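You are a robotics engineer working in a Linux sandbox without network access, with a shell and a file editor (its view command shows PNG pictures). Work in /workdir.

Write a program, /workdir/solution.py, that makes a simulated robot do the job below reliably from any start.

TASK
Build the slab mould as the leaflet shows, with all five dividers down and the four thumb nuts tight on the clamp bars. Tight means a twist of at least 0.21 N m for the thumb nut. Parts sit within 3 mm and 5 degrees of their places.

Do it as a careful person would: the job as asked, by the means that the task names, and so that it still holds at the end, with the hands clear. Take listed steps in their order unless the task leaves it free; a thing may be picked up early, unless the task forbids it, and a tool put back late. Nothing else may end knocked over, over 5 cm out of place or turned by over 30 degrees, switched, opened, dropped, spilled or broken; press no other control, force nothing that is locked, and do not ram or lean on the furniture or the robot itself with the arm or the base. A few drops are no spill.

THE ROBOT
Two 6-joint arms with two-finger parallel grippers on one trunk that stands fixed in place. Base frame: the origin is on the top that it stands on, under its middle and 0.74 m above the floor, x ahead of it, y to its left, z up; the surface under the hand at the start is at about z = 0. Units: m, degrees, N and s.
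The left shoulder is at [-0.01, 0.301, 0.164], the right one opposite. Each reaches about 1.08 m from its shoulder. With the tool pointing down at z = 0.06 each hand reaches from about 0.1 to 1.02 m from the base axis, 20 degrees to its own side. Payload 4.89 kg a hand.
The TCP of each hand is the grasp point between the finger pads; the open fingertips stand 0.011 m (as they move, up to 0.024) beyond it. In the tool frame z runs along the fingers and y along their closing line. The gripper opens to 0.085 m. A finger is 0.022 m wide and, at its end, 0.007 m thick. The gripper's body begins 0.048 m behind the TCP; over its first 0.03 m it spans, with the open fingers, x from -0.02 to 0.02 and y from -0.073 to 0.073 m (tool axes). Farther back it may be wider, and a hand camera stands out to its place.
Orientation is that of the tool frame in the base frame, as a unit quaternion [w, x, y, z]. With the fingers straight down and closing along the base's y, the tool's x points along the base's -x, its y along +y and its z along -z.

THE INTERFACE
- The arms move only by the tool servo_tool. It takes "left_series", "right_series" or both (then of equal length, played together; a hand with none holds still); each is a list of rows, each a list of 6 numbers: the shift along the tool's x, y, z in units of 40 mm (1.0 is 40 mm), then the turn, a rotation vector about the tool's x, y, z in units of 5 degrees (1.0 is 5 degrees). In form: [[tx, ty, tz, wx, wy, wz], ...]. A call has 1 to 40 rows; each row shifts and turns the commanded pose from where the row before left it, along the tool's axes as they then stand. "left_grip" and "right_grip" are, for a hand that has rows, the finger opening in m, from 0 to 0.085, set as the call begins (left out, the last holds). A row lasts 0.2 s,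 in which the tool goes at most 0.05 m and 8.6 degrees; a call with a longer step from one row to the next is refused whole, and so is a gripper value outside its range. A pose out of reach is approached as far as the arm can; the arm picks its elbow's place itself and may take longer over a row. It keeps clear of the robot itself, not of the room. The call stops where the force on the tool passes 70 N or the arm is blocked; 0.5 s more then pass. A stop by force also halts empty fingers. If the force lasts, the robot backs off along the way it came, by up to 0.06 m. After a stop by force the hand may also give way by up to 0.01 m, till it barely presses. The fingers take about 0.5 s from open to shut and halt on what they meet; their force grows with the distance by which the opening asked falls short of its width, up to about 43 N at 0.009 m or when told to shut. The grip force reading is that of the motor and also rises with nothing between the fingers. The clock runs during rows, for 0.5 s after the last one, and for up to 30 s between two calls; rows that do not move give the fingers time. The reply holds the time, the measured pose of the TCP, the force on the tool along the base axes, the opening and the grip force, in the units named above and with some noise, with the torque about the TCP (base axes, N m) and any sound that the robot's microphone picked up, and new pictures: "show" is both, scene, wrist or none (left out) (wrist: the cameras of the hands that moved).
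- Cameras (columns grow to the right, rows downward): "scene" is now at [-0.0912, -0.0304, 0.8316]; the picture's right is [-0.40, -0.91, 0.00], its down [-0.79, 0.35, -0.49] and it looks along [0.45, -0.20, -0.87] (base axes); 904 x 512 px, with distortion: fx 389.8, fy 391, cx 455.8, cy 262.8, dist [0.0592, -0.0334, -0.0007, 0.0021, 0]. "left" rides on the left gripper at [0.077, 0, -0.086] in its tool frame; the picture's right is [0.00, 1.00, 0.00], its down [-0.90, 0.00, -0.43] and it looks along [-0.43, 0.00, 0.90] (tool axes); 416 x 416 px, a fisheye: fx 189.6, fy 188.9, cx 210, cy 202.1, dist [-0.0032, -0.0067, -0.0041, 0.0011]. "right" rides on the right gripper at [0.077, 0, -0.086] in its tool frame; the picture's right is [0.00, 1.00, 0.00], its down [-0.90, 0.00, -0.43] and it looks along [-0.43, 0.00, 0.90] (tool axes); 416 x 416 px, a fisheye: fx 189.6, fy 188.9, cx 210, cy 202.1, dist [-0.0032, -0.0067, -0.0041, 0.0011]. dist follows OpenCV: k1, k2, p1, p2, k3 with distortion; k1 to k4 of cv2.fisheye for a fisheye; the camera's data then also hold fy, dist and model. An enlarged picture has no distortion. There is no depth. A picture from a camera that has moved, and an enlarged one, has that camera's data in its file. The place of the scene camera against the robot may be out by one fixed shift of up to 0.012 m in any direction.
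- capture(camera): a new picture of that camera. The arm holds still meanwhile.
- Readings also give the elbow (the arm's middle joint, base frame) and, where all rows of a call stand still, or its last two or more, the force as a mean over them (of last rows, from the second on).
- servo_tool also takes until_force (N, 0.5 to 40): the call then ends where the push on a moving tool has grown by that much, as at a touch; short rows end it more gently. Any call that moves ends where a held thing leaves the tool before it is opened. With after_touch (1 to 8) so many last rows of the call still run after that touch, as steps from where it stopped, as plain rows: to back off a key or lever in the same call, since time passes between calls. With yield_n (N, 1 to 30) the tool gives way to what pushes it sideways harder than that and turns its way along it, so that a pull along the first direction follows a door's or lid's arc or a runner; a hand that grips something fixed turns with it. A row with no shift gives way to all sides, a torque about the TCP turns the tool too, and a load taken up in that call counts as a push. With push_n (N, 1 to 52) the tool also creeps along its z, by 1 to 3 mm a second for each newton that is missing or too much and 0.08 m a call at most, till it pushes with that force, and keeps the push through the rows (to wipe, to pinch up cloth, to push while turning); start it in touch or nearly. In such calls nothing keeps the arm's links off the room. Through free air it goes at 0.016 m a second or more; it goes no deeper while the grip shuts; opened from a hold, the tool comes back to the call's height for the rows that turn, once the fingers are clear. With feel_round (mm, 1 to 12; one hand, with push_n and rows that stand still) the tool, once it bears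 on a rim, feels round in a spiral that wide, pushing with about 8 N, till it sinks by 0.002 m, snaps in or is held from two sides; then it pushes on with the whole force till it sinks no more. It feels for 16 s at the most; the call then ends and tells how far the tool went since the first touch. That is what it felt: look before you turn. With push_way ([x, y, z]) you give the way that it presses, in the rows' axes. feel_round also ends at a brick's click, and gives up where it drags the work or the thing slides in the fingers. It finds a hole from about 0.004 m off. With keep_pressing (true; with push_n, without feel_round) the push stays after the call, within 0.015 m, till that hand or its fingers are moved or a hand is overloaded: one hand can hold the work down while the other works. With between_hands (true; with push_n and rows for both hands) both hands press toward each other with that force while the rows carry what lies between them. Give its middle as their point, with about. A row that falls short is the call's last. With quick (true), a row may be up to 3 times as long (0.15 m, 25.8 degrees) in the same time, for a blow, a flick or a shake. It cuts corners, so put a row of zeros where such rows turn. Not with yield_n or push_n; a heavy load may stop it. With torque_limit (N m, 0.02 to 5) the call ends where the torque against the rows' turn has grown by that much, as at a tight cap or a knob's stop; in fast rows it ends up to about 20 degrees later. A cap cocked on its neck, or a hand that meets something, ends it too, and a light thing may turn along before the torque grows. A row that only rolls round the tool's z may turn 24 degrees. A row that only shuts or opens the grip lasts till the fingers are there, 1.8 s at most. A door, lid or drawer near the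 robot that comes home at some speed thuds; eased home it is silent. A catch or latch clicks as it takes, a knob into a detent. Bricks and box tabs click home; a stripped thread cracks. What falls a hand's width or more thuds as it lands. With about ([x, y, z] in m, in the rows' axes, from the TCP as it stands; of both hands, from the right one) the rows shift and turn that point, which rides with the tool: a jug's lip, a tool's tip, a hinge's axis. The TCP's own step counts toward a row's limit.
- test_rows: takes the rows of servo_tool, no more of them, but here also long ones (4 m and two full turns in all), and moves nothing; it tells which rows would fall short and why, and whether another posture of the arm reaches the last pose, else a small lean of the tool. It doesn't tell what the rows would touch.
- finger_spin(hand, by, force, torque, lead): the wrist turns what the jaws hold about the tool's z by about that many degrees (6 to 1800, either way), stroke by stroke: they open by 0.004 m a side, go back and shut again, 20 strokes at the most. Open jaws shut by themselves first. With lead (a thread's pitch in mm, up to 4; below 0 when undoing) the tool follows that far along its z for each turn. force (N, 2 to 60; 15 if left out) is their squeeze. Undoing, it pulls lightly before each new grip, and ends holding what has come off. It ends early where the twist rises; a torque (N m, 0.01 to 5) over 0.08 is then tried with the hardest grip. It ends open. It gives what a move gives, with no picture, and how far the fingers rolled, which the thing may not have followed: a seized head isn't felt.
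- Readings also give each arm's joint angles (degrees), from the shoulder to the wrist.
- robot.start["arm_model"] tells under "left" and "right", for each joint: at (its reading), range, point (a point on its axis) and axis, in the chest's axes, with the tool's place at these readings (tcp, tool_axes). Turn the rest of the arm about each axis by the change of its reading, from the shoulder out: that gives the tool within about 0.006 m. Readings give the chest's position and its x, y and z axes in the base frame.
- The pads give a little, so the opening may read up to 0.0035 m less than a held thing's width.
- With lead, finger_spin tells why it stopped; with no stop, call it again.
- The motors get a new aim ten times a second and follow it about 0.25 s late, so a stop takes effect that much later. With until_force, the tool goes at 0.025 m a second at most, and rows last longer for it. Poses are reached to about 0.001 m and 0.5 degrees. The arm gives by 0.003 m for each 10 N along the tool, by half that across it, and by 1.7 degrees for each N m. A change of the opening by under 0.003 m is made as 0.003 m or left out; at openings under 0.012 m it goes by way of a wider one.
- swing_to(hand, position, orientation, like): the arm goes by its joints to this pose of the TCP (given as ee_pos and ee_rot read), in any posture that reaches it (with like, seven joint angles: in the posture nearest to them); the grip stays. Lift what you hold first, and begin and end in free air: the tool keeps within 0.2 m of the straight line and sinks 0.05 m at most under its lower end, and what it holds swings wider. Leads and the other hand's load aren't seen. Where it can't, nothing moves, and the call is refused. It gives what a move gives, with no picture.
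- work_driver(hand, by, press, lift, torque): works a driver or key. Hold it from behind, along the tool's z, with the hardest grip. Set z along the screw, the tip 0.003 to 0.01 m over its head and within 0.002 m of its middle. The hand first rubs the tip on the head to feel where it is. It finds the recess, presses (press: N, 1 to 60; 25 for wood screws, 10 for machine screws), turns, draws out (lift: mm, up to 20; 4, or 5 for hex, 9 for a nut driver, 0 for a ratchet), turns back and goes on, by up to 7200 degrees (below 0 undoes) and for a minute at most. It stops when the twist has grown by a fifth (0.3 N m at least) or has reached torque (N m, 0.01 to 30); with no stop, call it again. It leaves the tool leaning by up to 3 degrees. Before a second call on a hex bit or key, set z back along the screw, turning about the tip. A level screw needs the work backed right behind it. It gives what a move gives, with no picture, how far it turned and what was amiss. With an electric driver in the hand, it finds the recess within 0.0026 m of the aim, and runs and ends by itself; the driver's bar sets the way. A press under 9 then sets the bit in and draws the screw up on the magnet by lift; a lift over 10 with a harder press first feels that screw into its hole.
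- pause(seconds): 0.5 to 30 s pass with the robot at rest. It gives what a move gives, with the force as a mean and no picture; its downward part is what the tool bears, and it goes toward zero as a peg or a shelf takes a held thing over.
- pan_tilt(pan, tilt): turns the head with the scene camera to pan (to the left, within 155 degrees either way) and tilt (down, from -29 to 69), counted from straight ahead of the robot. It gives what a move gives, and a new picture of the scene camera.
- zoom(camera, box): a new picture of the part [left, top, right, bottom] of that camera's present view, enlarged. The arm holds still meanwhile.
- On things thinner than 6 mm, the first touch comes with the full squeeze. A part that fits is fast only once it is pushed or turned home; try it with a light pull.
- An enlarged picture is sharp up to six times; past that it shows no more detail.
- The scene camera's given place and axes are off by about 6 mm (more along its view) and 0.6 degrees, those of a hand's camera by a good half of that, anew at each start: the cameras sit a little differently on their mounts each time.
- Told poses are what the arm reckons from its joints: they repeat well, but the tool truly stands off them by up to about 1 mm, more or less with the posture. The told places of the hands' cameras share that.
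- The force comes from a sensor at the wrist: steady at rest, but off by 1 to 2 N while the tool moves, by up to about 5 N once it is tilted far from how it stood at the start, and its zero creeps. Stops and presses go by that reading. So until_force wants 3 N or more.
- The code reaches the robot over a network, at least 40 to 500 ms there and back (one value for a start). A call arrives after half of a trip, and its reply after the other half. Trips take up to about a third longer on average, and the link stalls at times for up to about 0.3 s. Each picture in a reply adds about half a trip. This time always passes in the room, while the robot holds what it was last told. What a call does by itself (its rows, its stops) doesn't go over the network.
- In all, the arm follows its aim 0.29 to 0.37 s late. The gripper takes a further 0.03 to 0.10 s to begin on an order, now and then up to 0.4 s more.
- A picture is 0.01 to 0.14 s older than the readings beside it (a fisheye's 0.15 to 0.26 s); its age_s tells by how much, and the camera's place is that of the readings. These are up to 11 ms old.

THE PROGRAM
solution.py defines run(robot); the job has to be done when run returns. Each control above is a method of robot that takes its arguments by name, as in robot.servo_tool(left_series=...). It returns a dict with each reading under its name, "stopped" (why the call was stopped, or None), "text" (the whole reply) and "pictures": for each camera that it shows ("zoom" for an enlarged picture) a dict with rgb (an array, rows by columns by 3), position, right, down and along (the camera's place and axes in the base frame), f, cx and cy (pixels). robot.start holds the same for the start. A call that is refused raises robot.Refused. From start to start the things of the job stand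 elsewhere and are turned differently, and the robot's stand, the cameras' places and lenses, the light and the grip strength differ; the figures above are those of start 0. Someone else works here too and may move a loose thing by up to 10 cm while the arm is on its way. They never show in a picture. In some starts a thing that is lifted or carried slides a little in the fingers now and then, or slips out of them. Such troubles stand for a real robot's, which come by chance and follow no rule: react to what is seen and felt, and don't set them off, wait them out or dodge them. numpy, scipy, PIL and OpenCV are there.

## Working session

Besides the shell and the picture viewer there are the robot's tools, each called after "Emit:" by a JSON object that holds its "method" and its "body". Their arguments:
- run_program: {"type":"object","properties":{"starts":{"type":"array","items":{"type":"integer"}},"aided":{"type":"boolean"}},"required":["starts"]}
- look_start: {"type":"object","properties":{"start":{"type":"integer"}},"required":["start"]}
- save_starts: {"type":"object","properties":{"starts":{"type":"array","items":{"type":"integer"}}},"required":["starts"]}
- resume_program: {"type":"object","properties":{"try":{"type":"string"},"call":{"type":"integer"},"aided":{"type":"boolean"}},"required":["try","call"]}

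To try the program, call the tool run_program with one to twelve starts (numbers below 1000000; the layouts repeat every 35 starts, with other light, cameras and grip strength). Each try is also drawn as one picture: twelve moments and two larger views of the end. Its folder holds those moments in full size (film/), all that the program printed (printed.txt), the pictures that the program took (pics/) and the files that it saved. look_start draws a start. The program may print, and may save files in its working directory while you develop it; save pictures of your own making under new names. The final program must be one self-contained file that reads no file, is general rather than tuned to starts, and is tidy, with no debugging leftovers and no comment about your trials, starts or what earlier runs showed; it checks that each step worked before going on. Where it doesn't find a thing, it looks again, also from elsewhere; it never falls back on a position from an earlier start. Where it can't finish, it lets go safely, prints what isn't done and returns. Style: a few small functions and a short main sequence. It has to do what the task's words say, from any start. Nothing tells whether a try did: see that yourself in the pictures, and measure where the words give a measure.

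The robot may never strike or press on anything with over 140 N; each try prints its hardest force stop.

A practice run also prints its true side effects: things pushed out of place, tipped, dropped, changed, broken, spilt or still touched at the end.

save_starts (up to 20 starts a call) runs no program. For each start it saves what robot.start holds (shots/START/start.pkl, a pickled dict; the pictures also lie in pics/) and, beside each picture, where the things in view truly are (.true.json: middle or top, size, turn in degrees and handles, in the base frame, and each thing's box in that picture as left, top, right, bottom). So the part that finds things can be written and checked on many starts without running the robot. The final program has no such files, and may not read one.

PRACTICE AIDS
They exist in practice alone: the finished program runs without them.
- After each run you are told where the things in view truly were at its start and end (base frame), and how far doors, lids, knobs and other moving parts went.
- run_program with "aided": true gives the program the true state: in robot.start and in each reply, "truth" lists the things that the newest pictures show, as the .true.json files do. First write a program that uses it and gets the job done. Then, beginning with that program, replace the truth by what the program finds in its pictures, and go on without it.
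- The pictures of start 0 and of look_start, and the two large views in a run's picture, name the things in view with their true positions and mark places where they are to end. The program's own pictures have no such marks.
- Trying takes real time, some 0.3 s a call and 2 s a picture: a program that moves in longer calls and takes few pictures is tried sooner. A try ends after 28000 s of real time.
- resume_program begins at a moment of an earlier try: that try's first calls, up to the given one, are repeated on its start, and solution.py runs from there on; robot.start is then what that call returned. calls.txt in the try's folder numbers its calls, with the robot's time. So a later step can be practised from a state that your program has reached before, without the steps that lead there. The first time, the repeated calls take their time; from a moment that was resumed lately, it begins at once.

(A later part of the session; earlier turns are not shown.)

```bash
cd /workdir; cat src/10_parts.py src/25_find.py src/30_arm.py
```

```text
"""Build the slab mould: side boards, end boards, dividers, clamp bars, thumb nuts.

Lengths are in metres and angles in degrees. A pose is a 4 x 4 matrix in the robot's base frame. A part's own
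frame lies in the middle of its underside, x along it and z up. A hand's frame is its tool frame turned so that
z points up when the fingers point down; its camera then sits on the -x side.
"""
import itertools
from collections import namedtuple
from contextlib import suppress
from functools import cached_property

import cv2
import numpy as np
from numpy.linalg import inv, norm
from scipy.ndimage import distance_transform_edt
from scipy.optimize import linear_sum_assignment
from scipy.spatial.transform import Rotation

MM = 1e-3


# ---------------------------------------------------------------- poses

def pose(x=0., y=0., z=0., yaw=0., pitch=0., roll=0.):
    (ca, cb, cc), (sa, sb, sc) = np.cos(np.radians([yaw, pitch, roll])), np.sin(np.radians([yaw, pitch, roll]))
    return np.array([[ca * cb, ca * sb * sc - sa * cc, ca * sb * cc + sa * sc, x],
                     [sa * cb, sa * sb * sc + ca * cc, sa * sb * cc - ca * sc, y],
                     [-sb, cb * sc, cb * cc, z],
                     [0., 0., 0., 1.]])


def frame(axes, origin):
    T = np.eye(4)
    T[:3, :3], T[:3, 3] = axes, origin
    return T


def apply(T, points):
    return np.asarray(points) @ T[:3, :3].T + T[:3, 3]


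def raised(T, dz):
    return pose(z=dz) @ T


def yaw_of(T):
    return np.degrees(np.arctan2(T[1, 0], T[0, 0]))


def tilt_of(T):
    return np.degrees(np.arccos(np.clip(T[2, 2], -1, 1)))


def wrap(angle, period=360):
    return (angle + period / 2) % period - period / 2


def gap(A, B):
    """Distance and angle between two poses."""
    return norm(A[:3, 3] - B[:3, 3]), np.degrees(Rotation.from_matrix(A[:3, :3].T @ B[:3, :3]).magnitude())


# ---------------------------------------------------------------- the parts

def strokes(corners, step=7, closed=True):
    """A polygon (mm) cut into short strokes of five points each (m)."""
    corners, out = np.array(corners, float), []
    for a, b in zip(corners, np.roll(corners, -1, 0) if closed else corners[1:]):
        n = max(1, round(norm(b - a) / step))
        out += [a + (b - a) * ((i + np.linspace(.2, .8, 5)) / n)[:, None] for i in range(n)]
    return np.array(out) * MM


def ring(x, y, z, radius, count=12):
    turn = (np.arange(count)[:, None] + np.linspace(.2, .8, 5)) * 2 * np.pi / count
    return np.stack([x + radius * np.cos(turn), y + radius * np.sin(turn), z + 0 * turn], -1) * MM


def top_face(length, width, z, grooves=()):
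    """Outline of a top face with grooves (x, width, depth) in its +y side."""
    x, y = length / 2, width / 2
    corners = [(x, -y, z), (-x, -y, z), (-x, 0, z), (-x, y, z)]
    for at, wide, deep in grooves:
        a, b = at - wide / 2, at + wide / 2
        corners += [(a, y, z), (a, y - deep, z), (b, y - deep, z), (b, y, z)]
    return strokes(corners + [(x, y, z), (x, 0, z)])


def divider_top(length, slots=()):
    """The upper edge of a divider, whose corners are chamfered."""
    stops = [2 - length / 2, *(x + side for x in slots for side in (-4.3, 4.3)), length / 2 - 2]
    return ([strokes([(a, y, 44), (b, y, 44)], closed=False) for a, b in zip(stops[::2], stops[1::2]) for y in (-1.5, 1.5)]
            + [strokes([(x, -1.5, 42), (x, 1.5, 42)], 1.5, closed=False) for x in (-length / 2, length / 2)])


class Kind:
    """A kind of part: how many there are, their size, their tint and the edges by which they are known."""

    def __init__(self, name, count, size, tint, edges, foot=0):
        self.name, self.count, self.tint, self.edges = name, count, tint, np.concatenate(edges)
        self.size, self.foot = np.array(size) * MM, foot * MM
        self.length, self.width, self.height = self.size
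        self.standing = self

    def box(self, T):
        return T @ pose(z=self.height / 2), self.size / 2


class Fallen(Kind):
    """A kind of part as it lies when it has fallen over. step is the pose in its frame that a quarter turn makes level,
    and righted the kind that it then is."""

    def __init__(self, righted, size, step):
        super().__init__(righted.name, 0, size / MM, righted.tint, [righted.edges])
        self.righted, self.step, self.standing = righted, step, righted.standing


SIDE_GROOVES = [(-123, 13.6, 4.8), (-58.5, 4.6, 3.8), (0, 4.6, 3.8), (58.5, 4.6, 3.8), (123, 13.6, 4.8)]
BASE = Kind("base", 1, (300, 232, 16), "pale", [top_face(299.3, 231.3, 16)])
SIDE = Kind("side board", 2, (286, 26, 50), "wood",
            [top_face(286, 26, 50, SIDE_GROOVES), ring(-123, -2, 50, 4.8), ring(123, -2, 50, 4.8)])
END = Kind("end board", 2, (176, 12, 50), "wood", [top_face(176, 12, 50, [(-28, 4.6, 3.8), (28, 4.6, 3.8)])])
LONG = Kind("long divider", 2, (240, 3, 44), "pale", divider_top(240, (-58.5, 0, 58.5)), foot=6)
CROSS = Kind("cross divider", 3, (174, 3, 44), "blue", divider_top(174), foot=6)
BAR = Kind("clamp bar", 2, (226, 24, 12), "brown", [top_face(226, 24, 12), ring(-99, 0, 12, 4.8), ring(99, 0, 12, 4.8)])
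NUT = Kind("thumb nut", 4, (30, 30, 17), "dark", [ring(0, 0, 17, 14.6, 24), ring(0, 0, 17, 4.6, 16)])
ORDER = (SIDE, END, LONG, CROSS, BAR, NUT)

LYING = {kind: Fallen(kind, kind.size[[0, 2, 1]], pose(0, -kind.height / 2, kind.width / 2, roll=-90)) for kind in ORDER[:-1]}
KNOB = .011    # the height of the middle of a nut's knob
NUT_ON_SIDE = Fallen(NUT, NUT.size[::-1], pose(-KNOB, 0, .015, pitch=90))
NUT_ON_HEAD = Fallen(NUT_ON_SIDE, NUT.size, pose(-.015, 0, NUT.height - KNOB, pitch=90))
SLOTS = {LONG: [(x, 0, .033) for x in (-.0585, 0, .0585)], CROSS: [(x, 0, .011) for x in (-.028, .028)]}
STUD_TOP, RIM = .092, .066
LEAD, TWIST = 1.25, .3    # the studs' pitch in mm, and the N m to which the nuts are tightened
STUDS = np.array([(x, y, 0.) for x in (-.123, .123) for y in (-.099, .099)])
SEATS = {SIDE: [pose(0, -.097, .016), pose(0, .097, .016, 180)],
         END: [pose(-.123, 0, .016, -90), pose(.123, 0, .016, 90)],
         LONG: [pose(0, y, .016) for y in (-.028, .028)],
         CROSS: [pose(x, 0, .016, 90) for x in (0, -.0585, .0585)],
         BAR: [pose(x, 0, RIM, 90) for x in (-.123, .123)],
         NUT: [pose(x, y, .078) for x, y, _ in STUDS]}


class Part:
    def __init__(self, kind, T):
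        self.kind, self.pose = kind, T
        self.slot = None    # which of its kind's seats it has taken
        self.seat = None    # its pose on the base, once it is built in

    @property
    def box(self):
        return self.kind.box(self.pose)


# ---------------------------------------------------------------- finding things in a picture

CELL, CELLS = 2 * MM, 210


def slid(plan, x, y):
    """The plan's values at an offset (m) from each cell."""
    return cv2.warpAffine(plan, np.float32([[1, 0, -x / CELL], [0, 1, -y / CELL]]), plan.shape[::-1])


def peaks(score, count, least, apart):
    score = score.copy()
    for _ in range(count):
        _, best, _, (column, row) = cv2.minMaxLoc(score)
        if best < least:
            return
        cv2.circle(score, (column, row), round(apart / CELL), 0, -1)
        yield best, pose((column - CELLS) * CELL, (row - CELLS) * CELL)


def match_outline(view, tint, centre, sides, yaws, least=.55):
    """Places (score, pose) near centre, best first, where a level outline has the tint inside and not outside. A side
    of the outline is (x, y, inward axis, inward sign, length, weight)."""
    plan, found = view.from_above(view.tints[tint], centre, CELL, CELLS), []
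    for yaw in yaws:
        turned = cv2.warpAffine(plan, cv2.getRotationMatrix2D((CELLS, CELLS), float(yaw), 1), plan.shape,
                                borderValue=np.nan)
        steps = [np.clip(cv2.patchNaNs(np.roll(turned, -2, 1 - k) - np.roll(turned, 2, 1 - k), 0), -1, 1) for k in (0, 1)]
        lines = {(k, length): cv2.blur(steps[k], (1, round(length / CELL))[::1 - 2 * k])
                 for k, length in {(side[2], side[4]) for side in sides}}
        score = sum(sign * weight * slid(lines[k, length], x, y) for x, y, k, sign, length, weight in sides)
        found += [(s, centre @ pose(yaw=yaw) @ T) for s, T in peaks(cv2.blur(score, (3, 3)), 4, least, .016)]
    kept = []
    for s, T in sorted(found, key=lambda f: -f[0]):
        if all((abs((inv(K) @ T)[:2, 3]) > [.06, .018]).any() for _, K in kept):
            kept.append((s, T))
    return kept


def match_discs(view, centre, count=8):
    """Places (score, pose) of dark discs as wide as a nut."""
    plan = view.from_above(view.tints["dark"], centre, CELL, CELLS)
    rim = [np.clip(np.nan_to_num(slid(plan, *way * .0095) - slid(plan, *way * .021)), -1, 1)
           for way in ring(0, 0, 0, 1000)[:, 2, :2]]
    score = np.sort(rim, 0)[:9].mean(0) * (plan > .8)
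    return [(s, centre @ T) for s, T in peaks(cv2.blur(score, (3, 3)), count, .3, .025)]


def locate(view, kind, T, boxes=(), doubt=.008):
    """A standing part's pose near T, with its grooves on the side where they show, and how well it is borne out."""
    turn = 0 if kind is NUT else min(4., np.degrees(doubt / kind.length * 1.5))
    spread = dict(x=.01, y=.01, yaw=turn + .01)
    fits = [fit([view], kind.edges, T @ pose(yaw=flip), spread, boxes, dict(x=doubt * 1.3, y=doubt, yaw=turn))
            for flip in ((0, 180) if kind in (SIDE, END) else (0,))]
    return max(fits, key=lambda f: f[1])


def spot(view, kind, boxes=(), foot=None):
    """Standing parts of a kind that the picture shows, as (trust, pose)."""
    foot, eye = kind.foot if foot is None else foot, view.told[:3, 3]
    if kind is NUT:
        matches = match_discs(view, pose(.38, eye[1], foot + .6 * kind.height))
    else:
        x, y = kind.length / 2, max(kind.width / 2, .004)
        sides = [side for s in (-1, 1) for side in ((0, -s * y, 1, s, kind.length, .35), (-s * x, 0, 0, s, kind.width, .15))]
        matches = match_outline(view, kind.tint, pose(.38, eye[1], foot + kind.height), sides, np.arange(-90, 90, 2.5))
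    found = []
    for score, T in [m for m in matches if not hidden(eye, m[1][None, :3, 3], boxes)[0]][:6]:
        T, share = locate(view, kind, raised(T, foot - T[2, 3]), boxes, .002 if kind is NUT else .008)
        steepness = (eye[2] - foot) / norm(eye - T[:3, 3])
        found.append((score * share * steepness ** .5, T))
    return found


def sightings(views, kind, boxes=(), foot=None):
    """Poses at which the pictures show a part of the kind, the surest first. A second picture adds to the trust."""
    groups = []
    for trust, T in sorted((found for view in views for found in spot(view, kind, boxes, foot)), key=lambda f: -f[0]):
        for first, trusts in groups:
            if gap(first, T)[0] < .015:
                trusts.append(trust)
                break
        else:
            groups.append((T, [trust]))
    return [T for T, trusts in sorted(groups, key=lambda g: -g[1][0] - .3 * sum(g[1][1:2])) if trusts[0] > .45]


def find_room(views, base):
    """Boxes for the leaflet that stands behind the base and for the walls at the table's far and right edges."""
    def best(x, y, sides, yaws, likely):
        found = [(score, T) for view in views
                 for score, T in match_outline(view, "pale", pose(x, view.told[1, 3] + y), sides, yaws, .7) if likely(T)]
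        votes = [own + sum(score for score, S in found if abs(S - T)[sides[0][2], 3] < .01) for own, T in found]
        return [found[np.argmax(votes)][1]] if found else []

    front = [(0, 0, 0, 1, .42, .6), (.016, -.2125, 1, 1, .03, .2), (.016, .2125, 1, -1, .03, .2)]
    leaflet = best(.5, 0, front, np.arange(-12, 13), lambda T: .1 < (T - base)[0, 3] and gap(T, base)[0] < .36)
    far = best(.6, 0, [(0, 0, 0, 1, .25, 1)], [0], lambda T: .64 < T[0, 3] < .9) or [T @ pose(.21) for T in leaflet]
    right = best(.35, -.3, [(0, 0, 1, -1, .5, 1)], [0], lambda T: (T - base)[1, 3] < -.4)
    leaves = [(pose(.075, 0, .13, pitch=30), .15), (pose(.17, 0, .13, pitch=-8.7), .132)]
    return ([(T @ leaf, np.array([.004, .218, half])) for T in leaflet for leaf, half in leaves]
            + [(pose(T[0, 3] + .5), np.array([.53, 2, 2])) for T in far]
            + [(pose(0, T[1, 3] - .5), np.array([2, .495, 2])) for T in right])


# ---------------------------------------------------------------- driving an arm

TOOL = np.diag([-1., 1., -1., 1.])


class Trouble(Exception):
    """A step did not go as it should."""


class NoWay(Trouble):
    """An arm cannot get where it is needed."""


def between(A, B, step=.048, turn=8.3):
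    """Poses along the straight way from A to B, B included."""
    spin = Rotation.from_matrix(A[:3, :3].T @ B[:3, :3]).as_rotvec()
    count = int(max(1, np.ceil(gap(A, B)[0] / step), np.ceil(np.degrees(norm(spin)) / turn)))
    return [frame(A[:3, :3] @ Rotation.from_rotvec(spin * s).as_matrix(), A[:3, 3] + (B - A)[:3, 3] * s)
            for s in np.arange(1, count + 1) / count]


class Arm:
    """One arm with its gripper and camera. aim is the commanded pose of the hand, pose the measured one."""

    def __init__(self, robot, side, readings):
        self.robot, self.side, self.readings, self.other = robot, side, readings, None
        self.linkage = Linkage(np.add(readings["arm_model"][side]["point"][0], readings["chest position"]))
        self.aim = self.pose
        self.bracket = inv(self.pose) @ camera_pose(readings["pictures"][side])
        self.mount = np.eye(4)    # where the camera truly is, from where it is told to be
        self.held, self.hold = None, None    # the part in the fingers and its pose in the hand's frame
        self.errand = None    # what is to be done with that part

    def reading(self, name):
        return np.array(self.readings[f"{self.side}_{name}"], float)

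    @property
    def pose(self):
        w, x, y, z = self.reading("ee_rot")
        return frame(Rotation.from_quat([x, y, z, w]).as_matrix(), self.reading("ee_pos")) @ TOOL

    @property
    def opening(self):
        return float(np.clip(self.reading("gripper_width"), 0, .085))

    @property
    def load(self):
        return carried(self.hold, part_balls(self.held.kind, .003)) if self.held else NO_LOAD

    def feels(self, kind):
        """Whether the fingers stand as far apart as such a part is wide."""
        return max(kind.width - .004, .0012) < self.opening < kind.width + .004

    def body(self):
        return np.r_[self.linkage.balls([self.pose], self.opening)[0][0], self.linkage.column]

    def rows(self, poses):
        steps = [TOOL @ inv(A) @ B @ TOOL for A, B in zip([self.aim, *poses], poses)]
        return [[*map(float, S[:3, 3] / .04), *map(float, Rotation.from_matrix(S[:3, :3]).as_rotvec(degrees=True) / 5)]
                for S in steps]

    def follow(self, poses, grip=None, **options):
        """Send the hand through the poses. Returns why it stopped early, or None."""
        if grip is not None:
            options[f"{self.side}_grip"] = float(min(grip, .085))
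        for i in range(0, len(poses), 40):
            start, end = self.aim, poses[i:i + 40][-1]
            reply = self.robot.servo_tool(**{f"{self.side}_series": self.rows(poses[i:i + 40])}, **options)
            self.readings.update(reply)
            stop = reply["stopped"] or ("out of reach" if "out of reach" in reply["text"] else None)
            if stop and "row's line" in stop:
                way = (end - start)[:3, 3]
                self.aim = pose(*way * (way @ (self.pose - end)[:3, 3]) / (way @ way + 1e-12)) @ end
            else:
                self.aim = self.pose if stop or "push_n" in options else end
            if stop:
                return stop
        return None

    def move(self, *goals, rest=0, **options):
        poses = [T for A, B in zip([self.aim, *goals], goals) for T in between(A, B)]
        return self.follow(poses + poses[-1:] * rest, **options)

    def grip(self, opening):
        self.follow([self.aim], grip=opening)

    def look(self):
        """A picture taken with the hand at rest."""
        self.follow([self.aim], show="wrist")
        view = View(self.readings["pictures"][self.side], self)
        shift, turn = gap(view.hand, self.aim)
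        if shift > 1.5 * MM or turn > .6:
            self.aim = view.hand
        return view

    def zoom(self, view, point, half=35):
        u, v = np.clip(view.project(point), half, np.array(view.rgb.shape[1::-1]) - half).astype(int).tolist()
        reply = self.robot.zoom(camera=self.side, box=[u - half, v - half, u + half, v + half])
        return View(reply["pictures"]["zoom"], self)
```

```bash
cd /workdir; cat src/40_plan.py; cat dev/rv.py dev/sm.py dev/ed.py dev/ln.sh dev/lr.sh dev/mont.py
```

```text
# ---------------------------------------------------------------- ways through the air

TOO_RISKY = 3.    # a cost of 1 stands for touching, and each further 1 for a millimetre of overlap
CRUISE = .125     # the height at which a hand or its load passes over the things on the table
HIGH = .38        # the height of a hand that looks over the table or waits


def price(depth, margin):
    return np.clip(1 + depth / margin, 0, 1) + np.maximum(depth, 0) / MM


def risk(bench, arm, hands, opening, load=NO_LOAD, part=None, margin=.005, others=None):
    """The cost of each pose of a hand. With a part named, that part and the load may touch things."""
    balls, own = arm.linkage.balls(hands, opening, load)
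    others = arm.other.linkage.column if others is None else others
    things = bench.overlap(balls[:, len(load) if part else 0:], bench.boxes(part))
    return np.maximum(price(things, margin), price(3 * np.maximum(own, ball_overlap(balls, others) + .008), .075))


def around(arm, radius, bearing, z, yaw, pitch=0., roll=0.):
    """A hand's pose, given from the arm's column."""
    x, y, _ = arm.linkage.shoulder
    return pose(x + radius * np.cos(np.radians(bearing)), y + radius * np.sin(np.radians(bearing)), z, yaw, pitch, roll)


def polar(arm, T):
    """The arguments of around for a pose, with the yaw unwound as the wrist has it."""
    x, y, _ = T[:3, 3] - arm.linkage.shoulder
    _, pitch, roll = Rotation.from_matrix(T[:3, :3]).as_euler("ZYX", degrees=True)
    yaw = arm.linkage.heading(T) + arm.linkage.twist(T)
    return np.array([np.hypot(x, y), np.degrees(np.arctan2(y, x)), T[2, 3], yaw, pitch, roll])


def ways(arm, start, goal, height):
    """Ways from start to goal, the plainest first: up, round the arm's column, down."""
    a, b = polar(arm, start), polar(arm, goal)
    for extra, radius, early in itertools.product((0, .08, .2, .35), (None, .36, .43, .5, .28), (None, 1, 0)):
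        stops = np.array([a, a, a, a, b, b, b, b])
        stops[1:7, 2] = np.maximum(stops[1:7, 2], height + extra)
        if radius:
            stops[2:6, 0] = radius
        if early is not None:
            stops[3:5, 3:] = (b if early else a)[3:]
        way = []
        for p, q in zip(stops, stops[1:]):
            out, turn, up = (q - p)[:3]
            count = int(np.ceil(max(norm([out, np.radians(turn) * max(p[0], q[0]), up]) / .047, norm((q - p)[3:]) / 8)))
            way += [around(arm, *p + (q - p) * (i + 1) / count) for i in range(count)]
        yield way or [goal]


def route(bench, arm, start, goal, opening, load=NO_LOAD, others=None):
    """The safest way from start to goal, as (cost, poses)."""
    hang = max([TIP] + [T[2, 3] - z + r - .005 for T in (start, goal) for *_, z, r in carried(T, load)])
    first, last = risk(bench, arm, [start, goal], opening, load, margin=.025, others=others)
    best = np.inf, np.inf, None
    for way in ways(arm, start, goal, CRUISE + hang):
        dense = [T for A, B in zip([start, *way], way) for T in between(A, B, .025, 9)]
        costs = risk(bench, arm, dense, opening, load, margin=.025, others=others)
        score = costs.max() + .3 * costs.mean() + .004 * len(way)
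        if score < best[0]:
            best = score, costs.max(), way
        if costs.max() < max(first, last, .2) + .1:
            break
    return max(last, best[1] - max(0, first - 1)), best[2]


def stand_aside(bench, arm, swept):
    """Move the idle arm out of the space (balls) that the other one needs."""
    swept = swept[np.unique(np.round(swept / .02), axis=0, return_index=True)[1]]
    spots = np.array([arm.aim] + [around(arm, radius, bearing, z, bearing - 20 * arm.linkage.sign)
                                  for radius in (.3, .42) for bearing in range(-100, 101, 10) for z in (HIGH, .62)])
    crowding = price(ball_overlap(arm.linkage.balls(spots, arm.opening, arm.load)[0], swept) + .008, .04)
    costs = crowding + risk(bench, arm, spots, arm.opening, arm.load, margin=.03) + norm(
        spots[:, :3, 3] - arm.aim[:3, 3], axis=1) / 2
    if crowding[0] < .2:
        return
    for i in np.argsort(costs)[:30]:
        if i == 0:
            break
        cost, way = route(bench, arm, arm.aim, spots[i], arm.opening, arm.load, arm.other.body())
        if cost < TOO_RISKY:
            travel(arm, way)
            break


def travel(arm, way, **options):
    stop = arm.move(*way, **options)
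    if stop:
        raise Trouble(f"the {arm.side} arm was stopped on its way ({stop})")


def go(bench, arm, goal, then=(), grip=None, alone=True):
    """Take a hand to a pose in free air; if alone, with the other arm clear of that and of the poses that follow."""
    opening, limit = max(arm.opening, grip or 0), TOO_RISKY + max(0, bench.setbacks - 2)
    cost, way = route(bench, arm, arm.aim, goal, opening, arm.load)
    if cost < limit:
        if alone:
            stand_aside(bench, arm.other, arm.linkage.balls([*way, *then], opening, arm.load)[0].reshape(-1, 4))
        cost, way = route(bench, arm, arm.aim, goal, opening, arm.load, arm.other.body())
    if cost >= limit:
        raise NoWay(f"the {arm.side} arm has no free way")
    stop = arm.move(*way, grip=grip)
    if stop and "left the tool" not in stop:
        bench.bumps.append((arm.pose @ pose(z=.12), np.array([.01, .01, .12])))
    if stop:
        raise Trouble(f"the {arm.side} arm was stopped on its way ({stop})")


# ---------------------------------------------------------------- choosing grips

LOOK, LOOK_OPENING = .085, .06    # how far back from its grip a hand looks at a part, and how wide open
THIN = .005    # parts lower than this are gripped with the fingertips resting on what they lie on
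TIPPING = {NUT_ON_SIDE: (45, 0, .006), NUT_ON_HEAD: (36, .0045, .003)}    # the hand's lean; the knob's place on the pads
Grip = namedtuple("Grip", "cost arm part hand opening hold")    # hand: its pose in the part's frame; hold: the reverse
Plan = namedtuple("Plan", "cost grip slot turn opening")


def holds(kind, leaning=False, makeshift=False):
    """Ways to hold a part, as (cost, pose of the hand in the part's frame). Makeshift ones serve only to take it
    out of a tight spot."""
    if kind in TIPPING:
        full, aside, depth = TIPPING[kind]
        return [(2.5 * (lean < full), pose(z=kind.step[2, 3], pitch=lean) @ pose(-aside * np.sign(lean), 0, TIP - depth, flip))
                for lean in (full, 0, 18, -18, -36) for flip in (0, 180)]
    offsets = [x for x in (0, .029, -.029, .056, -.056, .075, -.075) if abs(x) < (.3 + .05 * leaning) * kind.length]
    pitches = (0, 12, -12, 24, -24, 36, -36) if makeshift or leaning and kind is not NUT else (0,)
    rolls = (0, 6, -6, 12, -12) if makeshift and kind in (BAR, NUT) else (0,)
    flips, z = ((0,), .012) if kind is NUT else ((0, 180), max(kind.height - .014, .0105))
    if kind in LYING.values():
        z, pitches = (z - .004, pitches) if kind.height > THIN else (.0065, (0,))
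    found = []
    for x, flip, pitch, roll in itertools.product(offsets, flips, pitches, rolls):
        hand = pose(x, 0, z + (.15 * abs(pitch) + .25 * abs(roll)) * MM, flip, pitch, roll) @ pose(z=TIP - .008)
        end = apply(inv(hand), (kind.length / 2 * (1 if flip else -1), 0, kind.height)) - EYE
        blind = kind.foot > 0 and end[0] < .6 * end[2]    # the divider's end would be out of the camera's sight
        found.append((abs(x) / .05 + abs(pitch - 3) / 25 + abs(roll) / 8 + 1.5 * blind, hand))
    return found


def site_costs(bench, arm, part, hands):
    """Cost and finger opening for each pose of a hand that takes or leaves a part."""
    hands, width = np.array(hands), part.kind.width
    openings = width + np.array([.014, .007] if width > .01 else [.014])
    low = np.array([risk(bench, arm, hands, opening, part=part) + .4 * i for i, opening in enumerate(openings)])
    back = [risk(bench, arm, hands @ pose(z=z), opening, part=part)
            for z, opening in ((.025, openings[-1]), (LOOK, LOOK_OPENING))]
    return np.max([low.min(0), *back], 0) + abs(arm.linkage.twist(hands)) / 400, openings[low.argmin(0)]


def grips(bench, arm, part, options):
    """The best grip on a part for each way to hold it."""
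    spins = [pose(yaw=yaw) for yaw in (range(0, 360, 15) if part.kind in (NUT, NUT_ON_HEAD) else (0,))]
    hands = np.array([[spin @ G for spin in spins] for _, G in options])
    costs, openings = [a.reshape(hands.shape[:2]) for a in site_costs(bench, arm, part, part.pose @ hands.reshape(-1, 4, 4))]
    return [Grip(cost + costs[i, j], arm, part, hands[i, j], openings[i, j], inv(G))
            for i, (j, (cost, G)) in enumerate(zip(costs.argmin(1), options))]


def easy_grips(bench, part, arms):
    """The grips by which a part can be got hold of at all, the best first."""
    found = [grip for arm in arms for grip in grips(bench, arm, part, holds(part.kind, True, True))]
    return sorted((grip for grip in found if grip.cost < 2 * TOO_RISKY), key=lambda grip: grip.cost)


def plans(bench, arm, parts, slots, leaning):
    """For each part and slot, the ways in which an arm can take the one to the other."""
    kind = parts[0].kind
    options = holds(kind, leaning)
    turns = {SIDE: (0,), END: (0,), NUT: range(0, 360, 20)}.get(kind, (0, 180))
    takes = {part: grips(bench, arm, part, options) for part in parts}
    for slot in slots:
        ends = [(i, turn) for i in range(len(options)) for turn in turns]
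        seat = bench.base.pose @ SEATS[kind][slot]
        costs, openings = site_costs(bench, arm, Part(kind, seat), [seat @ pose(yaw=turn) @ options[i][1] for i, turn in ends])
        if kind is NUT:    # the hand needs room to turn on clockwise
            costs += np.mean([np.minimum(np.roll(costs, step), 3) for step in range(1, 9)], 0)
        for part, ((i, turn), cost, opening) in itertools.product(parts, zip(ends, costs, openings)):
            distance = gap(arm.aim, part.pose)[0] + gap(part.pose, seat)[0]
            yield Plan(takes[part][i].cost + cost + distance / 3, takes[part][i], slot, turn, opening)


def over(T):
    return raised(T, CRUISE - T[2, 3])


def carrying_cost(bench, grip, T):
    """What it costs, beyond the grips, to carry a part to a pose."""
    arm, part = grip.arm, grip.part
    load = carried(grip.hold, part_balls(part.kind))
    start, goal = part.pose @ grip.hand @ pose(z=LOOK), over(T) @ inv(grip.hold)
    ends = risk(bench, arm, [start, goal, T @ inv(grip.hold)], part.kind.width, load, part).max()
    return max(0, (ends if ends > TOO_RISKY else max(ends, route(bench, arm, start, goal, part.kind.width, load)[0])) - .8)


def best_plan(bench, parts, slots, arms, upright=False):
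    """The next part to build in, chosen so that the other parts of its kind can follow."""
    best = {}
    for leaning in (False, True):
        found = sorted((plan for arm in arms for plan in plans(bench, arm, parts, slots, leaning)), key=lambda p: p.cost)
        for pair in itertools.product(parts, slots):
            for plan in [plan for plan in found if (plan.grip.part, plan.slot) == pair][:12]:
                if pair in best and plan.cost > best[pair].cost - .2:
                    break
                if plan.cost < 2 * TOO_RISKY:
                    seat = bench.base.pose @ SEATS[parts[0].kind][plan.slot] @ pose(yaw=plan.turn)
                    plan = plan._replace(cost=plan.cost + carrying_cost(bench, plan.grip, seat))
                best[pair] = min(best.get(pair, plan), plan, key=lambda p: p.cost)
        table = [[min(best[part, slot].cost, 8 + best[part, slot].cost / 1e3) for slot in slots] for part in parts]
        chosen = [best[parts[i], slots[j]] for i, j in zip(*linear_sum_assignment(table))]
        if max(plan.cost for plan in chosen) < 2 or upright or parts[0].kind is NUT:
            break
    return min(chosen, key=lambda plan: plan.cost)


from core import *
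from core import _load,_e6 as e6;load_ck=_load
from rec import load
from mont import mont
np.set_printoptions(precision=3,suppress=True,linewidth=170)
_R={}
def calls(run):
    if run not in _R:
        R=load(run,False);n=R[0][1].get('call',0);_R[run]={n+i:e for i,e in enumerate(R)}
    return _R[run]
def view(run,n):
    name,k,r=calls(run)[n];b=_load(run,'v%d'%n);a=[a for a in b.arms if a.side==k.get('camera',list(r['pictures'])[0])][0]
    p=dict(list(r['pictures'].values())[0]);p['rgb']=cv2.imdecode(p['rgb'],1)
    return b,a,View(p,a)
def draw(v,items,s=2):
    im=cv2.resize(v.rgb,None,fx=s,fy=s,interpolation=cv2.INTER_CUBIC)
    for P,c in items:
        for u in v.project(P): cv2.circle(im,tuple(np.int32(np.clip((u+.5)*s-.5,-1e4,1e4)*8)),7,c,-1,cv2.LINE_AA,3)
    return im
def overlay(b,v,s=2):
    I=[]
    for p in [b.base]+b.parts:
        P=apply(p.pose,p.kind.edges[:,2]);I.append((P[v.sees(P,b.boxes(p))],(255,0,0) if p.seat is not None or p is b.base else (0,255,0)))
    return draw(v,I,s)
import sys,glob,re
for pat in sys.argv[1:]:
  for d in sorted(glob.glob(f'/workdir/runs/{pat}' + ('' if 'start' in pat else '*'))):
    print('##',d.split('/')[-1]);n=0;line=[];kind=None
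    for l in open(d+'/o.txt'):
        m=re.match(r'\s+# (\d+)',l)
        if m:
            n=int(m[1]);s=re.search(r'STOP (.*?)( EXTRA|$)',l.rstrip());x=re.search(r'EXTRA (.*)',l)
            if s and not s[1].startswith(('touch','it sank','the twist at the wrist rose to')): line.append(f'#{n} STOP {s[1][:45]};')
            if x and not re.match(r"\{'(fingers rolled': [\d.]+, 'strokes': \d+\}|the \w+ tool went since)",x[1]): line.append(f'#{n} {x[1][:110]};')
            if 'REFUSED' in l: line.append(l.strip()[:150])
        elif l.startswith('====='):
            k=l.split()[1][:2];line.append(('\n ' if k!=kind and len(' '.join(line).split('\n')[-1])>80 else '')+f'{k}@{l.split()[4]}');kind=k
        elif l.startswith('CHAOS'): line.append('\n  CHAOS@%d'%n)
        elif l.strip().startswith('TRUE'): line.append('t'+l.split()[-1])
        elif 'no free way' in l: line.append('nw') if line[-1:]!=['nw'] else 0
        elif l.startswith('!!'): line.append(f'!{n} '+l[11:].strip()[:60]+';')
        elif re.match(r'> (slide|set_down|look_round|put_aside|wiggle|recover|hand_over|drag_clear)',l): line.append(f'[{l.split()[1]}@{n}]')
        elif l.startswith(('END','Not done','Done')) or 'Error' in l: line.append(l.strip())
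    print(' ',*line)
def sub(f,a,b):
    f=f if '/' in f else __import__('glob').glob(f'/workdir/src/{f}*')[0]
    s=open(f).read();assert s.count(a)==1,(s.count(a),a);open(f,'w').write(s.replace(a,b))
def cut(f,a,b,new):
    f=f if '/' in f else __import__('glob').glob(f'/workdir/src/{f}*')[0]
    s=open(f).read();assert s.count(a)==1,(s.count(a),a);i=s.index(a);j=s.index(b,i+1) if b else len(s);open(f,'w').write(s[:i]+new+s[j:])
#!/bin/sh
# ln.sh run from to
awk -v a=$2 -v b=$3 '/^   # /{n=$2} n>=a&&n<=b' /workdir/runs/$1/o.txt | sed 's/  */ /g; s/-0\.0 /0 /g; s/ 0\.0 / 0 /g; s/-\?0\.0\]/0]/g' | cut -c1-${4:-150}
#!/bin/sh
# recovery log without the looking
/workdir/dev/ln.sh $1 $2 $3 ${4:-170} | grep -v "no free way\|confirm\|zoom\|grip=0.085\|LOOK.*w85\|look_about\|=====" | grep -v "^ # [0-9]* t[0-9]* [LR] [0-9]* \[[-0-9. ]* 3[78][0-9]\.[0-9] |[^S]*$"
import sys,pickle,cv2,numpy as np
def mont(ims,cols=4,size=416,out='/workdir/dev/m.jpg',labels=None):
    T=[]
    for i,im in enumerate(ims):
        s=size/max(im.shape[:2]); im=cv2.resize(im,None,fx=s,fy=s,interpolation=cv2.INTER_AREA if s<1 else cv2.INTER_CUBIC) if abs(s-1)>1e-6 else im.copy()
        if im.ndim==2: im=np.dstack([im]*3)
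        c=np.zeros((size,size,3),np.uint8);c[:im.shape[0],:im.shape[1]]=im[:size,:size]
        cv2.putText(c,str(labels[i] if labels is not None else i),(3,16),0,.5,(255,0,0),2);T.append(c)
    while len(T)%cols:T.append(np.zeros_like(T[0]))
    cv2.imwrite(out,np.vstack([np.hstack(T[i:i+cols]) for i in range(0,len(T),cols)])[...,::-1],[cv2.IMWRITE_JPEG_QUALITY,92])
if __name__=='__main__':
    import glob
    run=glob.glob(f'/workdir/runs/{sys.argv[1]}*')[0]
    idx=eval(sys.argv[2]); cols=int(sys.argv[3]) if len(sys.argv)>3 else 4; size=int(sys.argv[4]) if len(sys.argv)>4 else 416
    idx=[i for i in idx if glob.glob(f'{run}/pics/{i:03d}_*.png')]
    mont([cv2.imread(glob.glob(f'{run}/pics/{i:03d}_*.png')[0])[...,::-1] for i in idx],cols,size,labels=list(idx))
```

```bash
cd /workdir; ls -la --time-style=full-iso runs | tail -32; nproc; python3 dev/sm.py 034 | cut -c1-1500
```

```text
drwxr-xr-x  4 agent agent 4096 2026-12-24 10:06:17.895668887 +0000 017_start7
drwxr-xr-x  4 agent agent 4096 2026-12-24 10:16:30.987691295 +0000 018_start7
drwxr-xr-x  4 agent agent 4096 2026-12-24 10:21:52.599703049 +0000 019_start7
drwxr-xr-x  4 agent agent 4096 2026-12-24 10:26:36.699713433 +0000 020_start7
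drwxr-xr-x  4 agent agent 4096 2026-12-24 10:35:05.311732022 +0000 021_start7
drwxr-xr-x  4 agent agent 4096 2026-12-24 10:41:49.679746802 +0000 022_start7
drwxr-xr-x  4 agent agent 4096 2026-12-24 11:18:22.731826956 +0000 023_start7
drwxr-xr-x  4 agent agent 4096 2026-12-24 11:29:42.143851788 +0000 024_start11
drwxr-xr-x  4 agent agent 4096 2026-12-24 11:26:08.107843965 +0000 024_start12
drwxr-xr-x  4 agent agent 4096 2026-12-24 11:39:44.215873793 +0000 024_start2
drwxr-xr-x  4 agent agent 4096 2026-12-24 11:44:46.403884838 +0000 024_start4
drwxr-xr-x  4 agent agent 4096 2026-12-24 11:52:10.383901065 +0000 025_start12
drwxr-xr-x  4 agent agent 4096 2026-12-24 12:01:59.167922585 +0000 025_start13
drwxr-xr-x  4 agent agent 4096 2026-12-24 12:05:53.275931141 +0000 025_start2
drwxr-xr-x  4 agent agent 4096 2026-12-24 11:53:54.987904888 +0000 025_start5
drwxr-xr-x  4 agent agent 4096 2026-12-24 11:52:33.711901918 +0000 025_start8
drwxr-xr-x  4 agent agent 4096 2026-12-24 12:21:10.987964683 +0000 026_start12
drwxr-xr-x  4 agent agent 4096 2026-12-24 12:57:53.680045189 +0000 026_start2
drwxr-xr-x  4 agent agent 4096 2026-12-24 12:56:15.636041606 +0000 026_start27
drwxr-xr-x  4 agent agent 4096 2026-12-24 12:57:44.576044857 +0000 026_start5
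drwxr-xr-x  4 agent agent 4096 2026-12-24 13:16:55.984086940 +0000 027_start13
drwxr-xr-x  4 agent agent 4096 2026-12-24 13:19:24.908092383 +0000 027_start16
drwxr-xr-x  4 agent agent 4096 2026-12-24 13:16:37.120086250 +0000 027_start22
drwxr-xr-x  4 agent agent 4096 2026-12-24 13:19:14.308091995 +0000 027_start7
drwxr-xr-x  4 agent agent 4096 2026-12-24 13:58:35.332178289 +0000 028_start16
drwxr-xr-x  4 agent agent 4096 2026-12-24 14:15:57.104216365 +0000 029_start16
drwxr-xr-x  4 agent agent 4096 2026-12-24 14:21:43.100229011 +0000 030_start16
drwxr-xr-x  4 agent agent 4096 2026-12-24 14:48:05.068286830 +0000 031_start13
drwxr-xr-x  4 agent agent 4096 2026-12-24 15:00:58.556315101 +0000 032_start13
drwxr-xr-x  4 agent agent 4096 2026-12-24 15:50:35.384423901 +0000 033_start27
drwxr-xr-x  4 agent agent 4096 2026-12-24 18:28:44.600770724 +0000 034_start20
drwxr-xr-x  4 agent agent 4096 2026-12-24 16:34:34.652520364 +0000 034_start32
2
## 034_start20
  si@0 [look_round@0] si@36 si@60 [slide@60] si@72 [slide@72] si@84 
  CHAOS@93 !95 chaos: left the tool; si@97 [recover@97] t0 si@108 
  CHAOS@117 !119 chaos: left the tool; si@121 [recover@121] t0 si@132 en@158 en@184 [slide@184] en@197 
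  CHAOS@206 !208 chaos: left the tool; en@210 [recover@210] t0 en@221 lo@245 [slide@245] lo@258 
  CHAOS@267 !269 chaos: left the tool; lo@271 [recover@271] [look_round@282] nw t0 [drag_clear@331] !331 no grip on a fallen long divider; lo@331 [recover@331] nw t0 [drag_clear@334] !334 no grip on a fallen long divider; lo@334 [recover@334] nw [look_round@334] nw t0 [drag_clear@360] !360 no grip on a fallen long divider; lo@360 
  CHAOS@368 !370 chaos: left the tool; lo@372 [recover@372] nw t0 [drag_clear@374] nw lo@374 [recover@374] nw t0 [drag_clear@376] !376 no grip on a fallen long divider; lo@376 [recover@376] nw t0 [drag_clear@378] !378 no grip on a fallen long divider; lo@378 [recover@378] nw t0 [drag_clear@382] !382 no grip on a fallen long divider; lo@382 [recover@382] nw t0 [drag_clear@388] lo@394 [recover@394] nw t0 !406 the fingers did not close on a long divider; lo@407 [recover@407] nw t0 [drag_clear@412] !412 no grip on a fallen long divider; lo@412 [recover@412] nw t0 [drag_clear@418] nw lo@418 [recover@418] nw t0 [drag_clear@424] !424 no grip on a fallen long divider; lo@424 [recover@424] nw t0 [drag_clear@430] !430 no grip on a fallen long divider; lo@430 [recover@430] nw t0 [drag_clear@432] lo@438 [recover@438] nw t0 [drag_clear@447] !447 no grip on a fallen long divider; lo@447 [recover@447] nw t0 [drag_clear@450] !450 no grip on a fallen long divider; lo@450 [recover@450] nw t0 !459 the fingers did not close on a long divider; lo@460 [recover@460] nw t0 [drag_clear@466] nw lo@466 [recover@466] nw t0 [drag_clear@470] !470 no grip on a fallen long divider; lo@470 [recover@470] nw t0 [drag_clear@474] nw lo@474 [recover@474] nw t0 [drag_clear@480] lo@486 [recover@486] nw t0 [drag_clear@492] !492 no grip on a fallen long divider; lo@492 [recover@492] nw t0 [drag_clear@494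] lo@499 [recover@499] nw t0 [drag_clear@504] !504 no grip on a fallen long divider; lo@504 [recover@504] nw t0 [dr
  CHAOS@988 !990 chaos: left the tool; lo@992 [recover@992] [look_round@1002] nw t0 [drag_clear@1040] nw lo@1040 [recover@1040] nw t0 [drag_clear@1045] lo@1051 [recover@1051] nw t0 !1061 the fingers met something beside a long divider; lo@1062 [recover@1062] nw t0 #1073 STOP the force on the tool passed its limit at 70 ; !1074 the fingers did not close on a long divider; lo@1075 [recover@1075] nw t0 [drag_clear@1080] lo@1086 [recover@1086] nw t0 [drag_clear@1094] !1094 no grip on a fallen long divider; lo@1094 [recover@1094] nw t0 nw lo@1098 [recover@1098] nw t0 !1107 the fingers did not close on a long divider; lo@1108 [recover@1108] nw t0 [drag_clear@1113] nw lo@1113 
  CHAOS@1121 !1123 chaos: left the tool; lo@1125 [recover@1125] nw t0 [drag_clear@1131] lo@1137 [recover@1137] nw t0 !1147 the fingers met something beside a long divider; lo@1148 [recover@1148] nw t0 !1160 the fingers did not close on a long divider; lo@1161 [recover@1161] nw t0 [drag_clear@1166] nw lo@1166 [recover@1166] nw t0 !1175 the fingers met something beside a long divider; lo@1176 [recover@1176] nw t0 !1186 the fingers met something beside a long divider; lo@1187 [recover@1187] nw t0 [drag_clear@1195] lo@1201 [recover@1201] nw [look_round@1210] nw t0 !1246 the fingers did not close on a long divider; lo@1247 [recover@1247] nw t0 !1259 the fingers did not close on a long divider; lo@1260 [recover@1260] nw t0 [drag_clear@1266] lo@1271 [recover@1271] nw t0 !1283 the fingers did not close on a long divider; lo@1284 [recover@1284] nw t0 [drag_clear@1289] nw lo@1289 [recover@1289] nw t0 [drag_clear@1297] lo@1303 [recover@1303] nw [look_round@1303] nw !1327 a fallen long divider is not to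 be seen; lo@1328 [recover@1328] [look_round@1339] nw !1389 a fallen long divider is not to be seen; lo@1389 [look_round@1389] nw lo@1408 [wiggle@1426] lo@1437 
  CHAOS@1446 !1448 chaos: left the tool; lo@1450 [recover@1450] [look_round@1461] nw t0 !1514 the fingers did not close on a long divider; lo@1515 [recover@1515] nw t0 [drag_clear@1521] lo@1527 [recover@1527] nw t0 !1539 the fingers met something beside a long divider; lo@1540 [recover@1540] nw t0 [drag_clear@1545] nw lo@1545 [recover@1545] nw [look_round@1553] nw t0 [drag_clear@1594] lo@1600 [recover@1600] nw [look_round@1605] nw t0 !1639 the fingers met something beside a long divider; lo@1640 [recover@1640] nw t0 [drag_clear@1645] nw lo@1645 [recover@1645] nw [look_round@1651] nw t0 [drag_clear@1677] lo@1682 [recover@1682] nw [look_round@1693] nw t0 !1725 the fingers met something beside a long divider; lo@1726 [recover@1726] nw [look_round@1736] nw t0 !1784 the fingers met something beside a long divider; lo@1785 [recover@1785] nw [look_round@1792] nw t0 !1823 the fingers met something beside a long divider; lo@1824 [recover@1824] nw [look_round@1832] nw t0 [drag_clear@1868] !1868 no grip on a fallen long divider; lo@1868 [recover@1868] nw t0 [drag_clear@1874] !1874 no grip on a fallen long divider; Not done. Still to be built in: 1 x long divider, 3 x cross divider, 2 x clamp bar, 4 x thumb nut END t 5746.6 cpu 3138
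## 034_start32
  si@0 [look_round@0] nw si@33 si@58 [slide@58] si@70 !76 a side board has moved; si@77 [set_down@86] si@93 [slide@93] si@105 [wiggle@124] 
 en@134 en@159 lo@184 [slide@184] lo@197 [wiggle@215] lo@226 cr@256 
  CHAOS@264 !266 chaos: left the tool; cr@268 [recover@268] [look_round@278] nw !316 a fallen cross divider is not to be seen; cr@316 cr@342 
  CHAOS@350 !352 chaos: left the tool; cr@354 [recover@354] t180 [put_aside@380] [set_down@380] cr@387 [recover@387] nw t90 !411 the fingers met something beside a thumb nut; cr@412 [recover@412] nw t90 [put_aside@439] [set_down@439] cr@446 [recover@446] nw t90 [put_aside@473] [set_down@473] cr@480 [recover@480] nw t0 cr@500 [slide@500] cr@512 
  CHAOS@520 !522 chaos: left the tool; cr@524 [recover@524] [look_round@534] nw !574 a fallen cross divider is not to be seen; cr@574 [look_round@574] cr@595 cr@621 
 cl@649 [wiggle@668] cl@678 [wiggle@693] [wiggle@695] th@706 END t 1407.9 cpu 178
```

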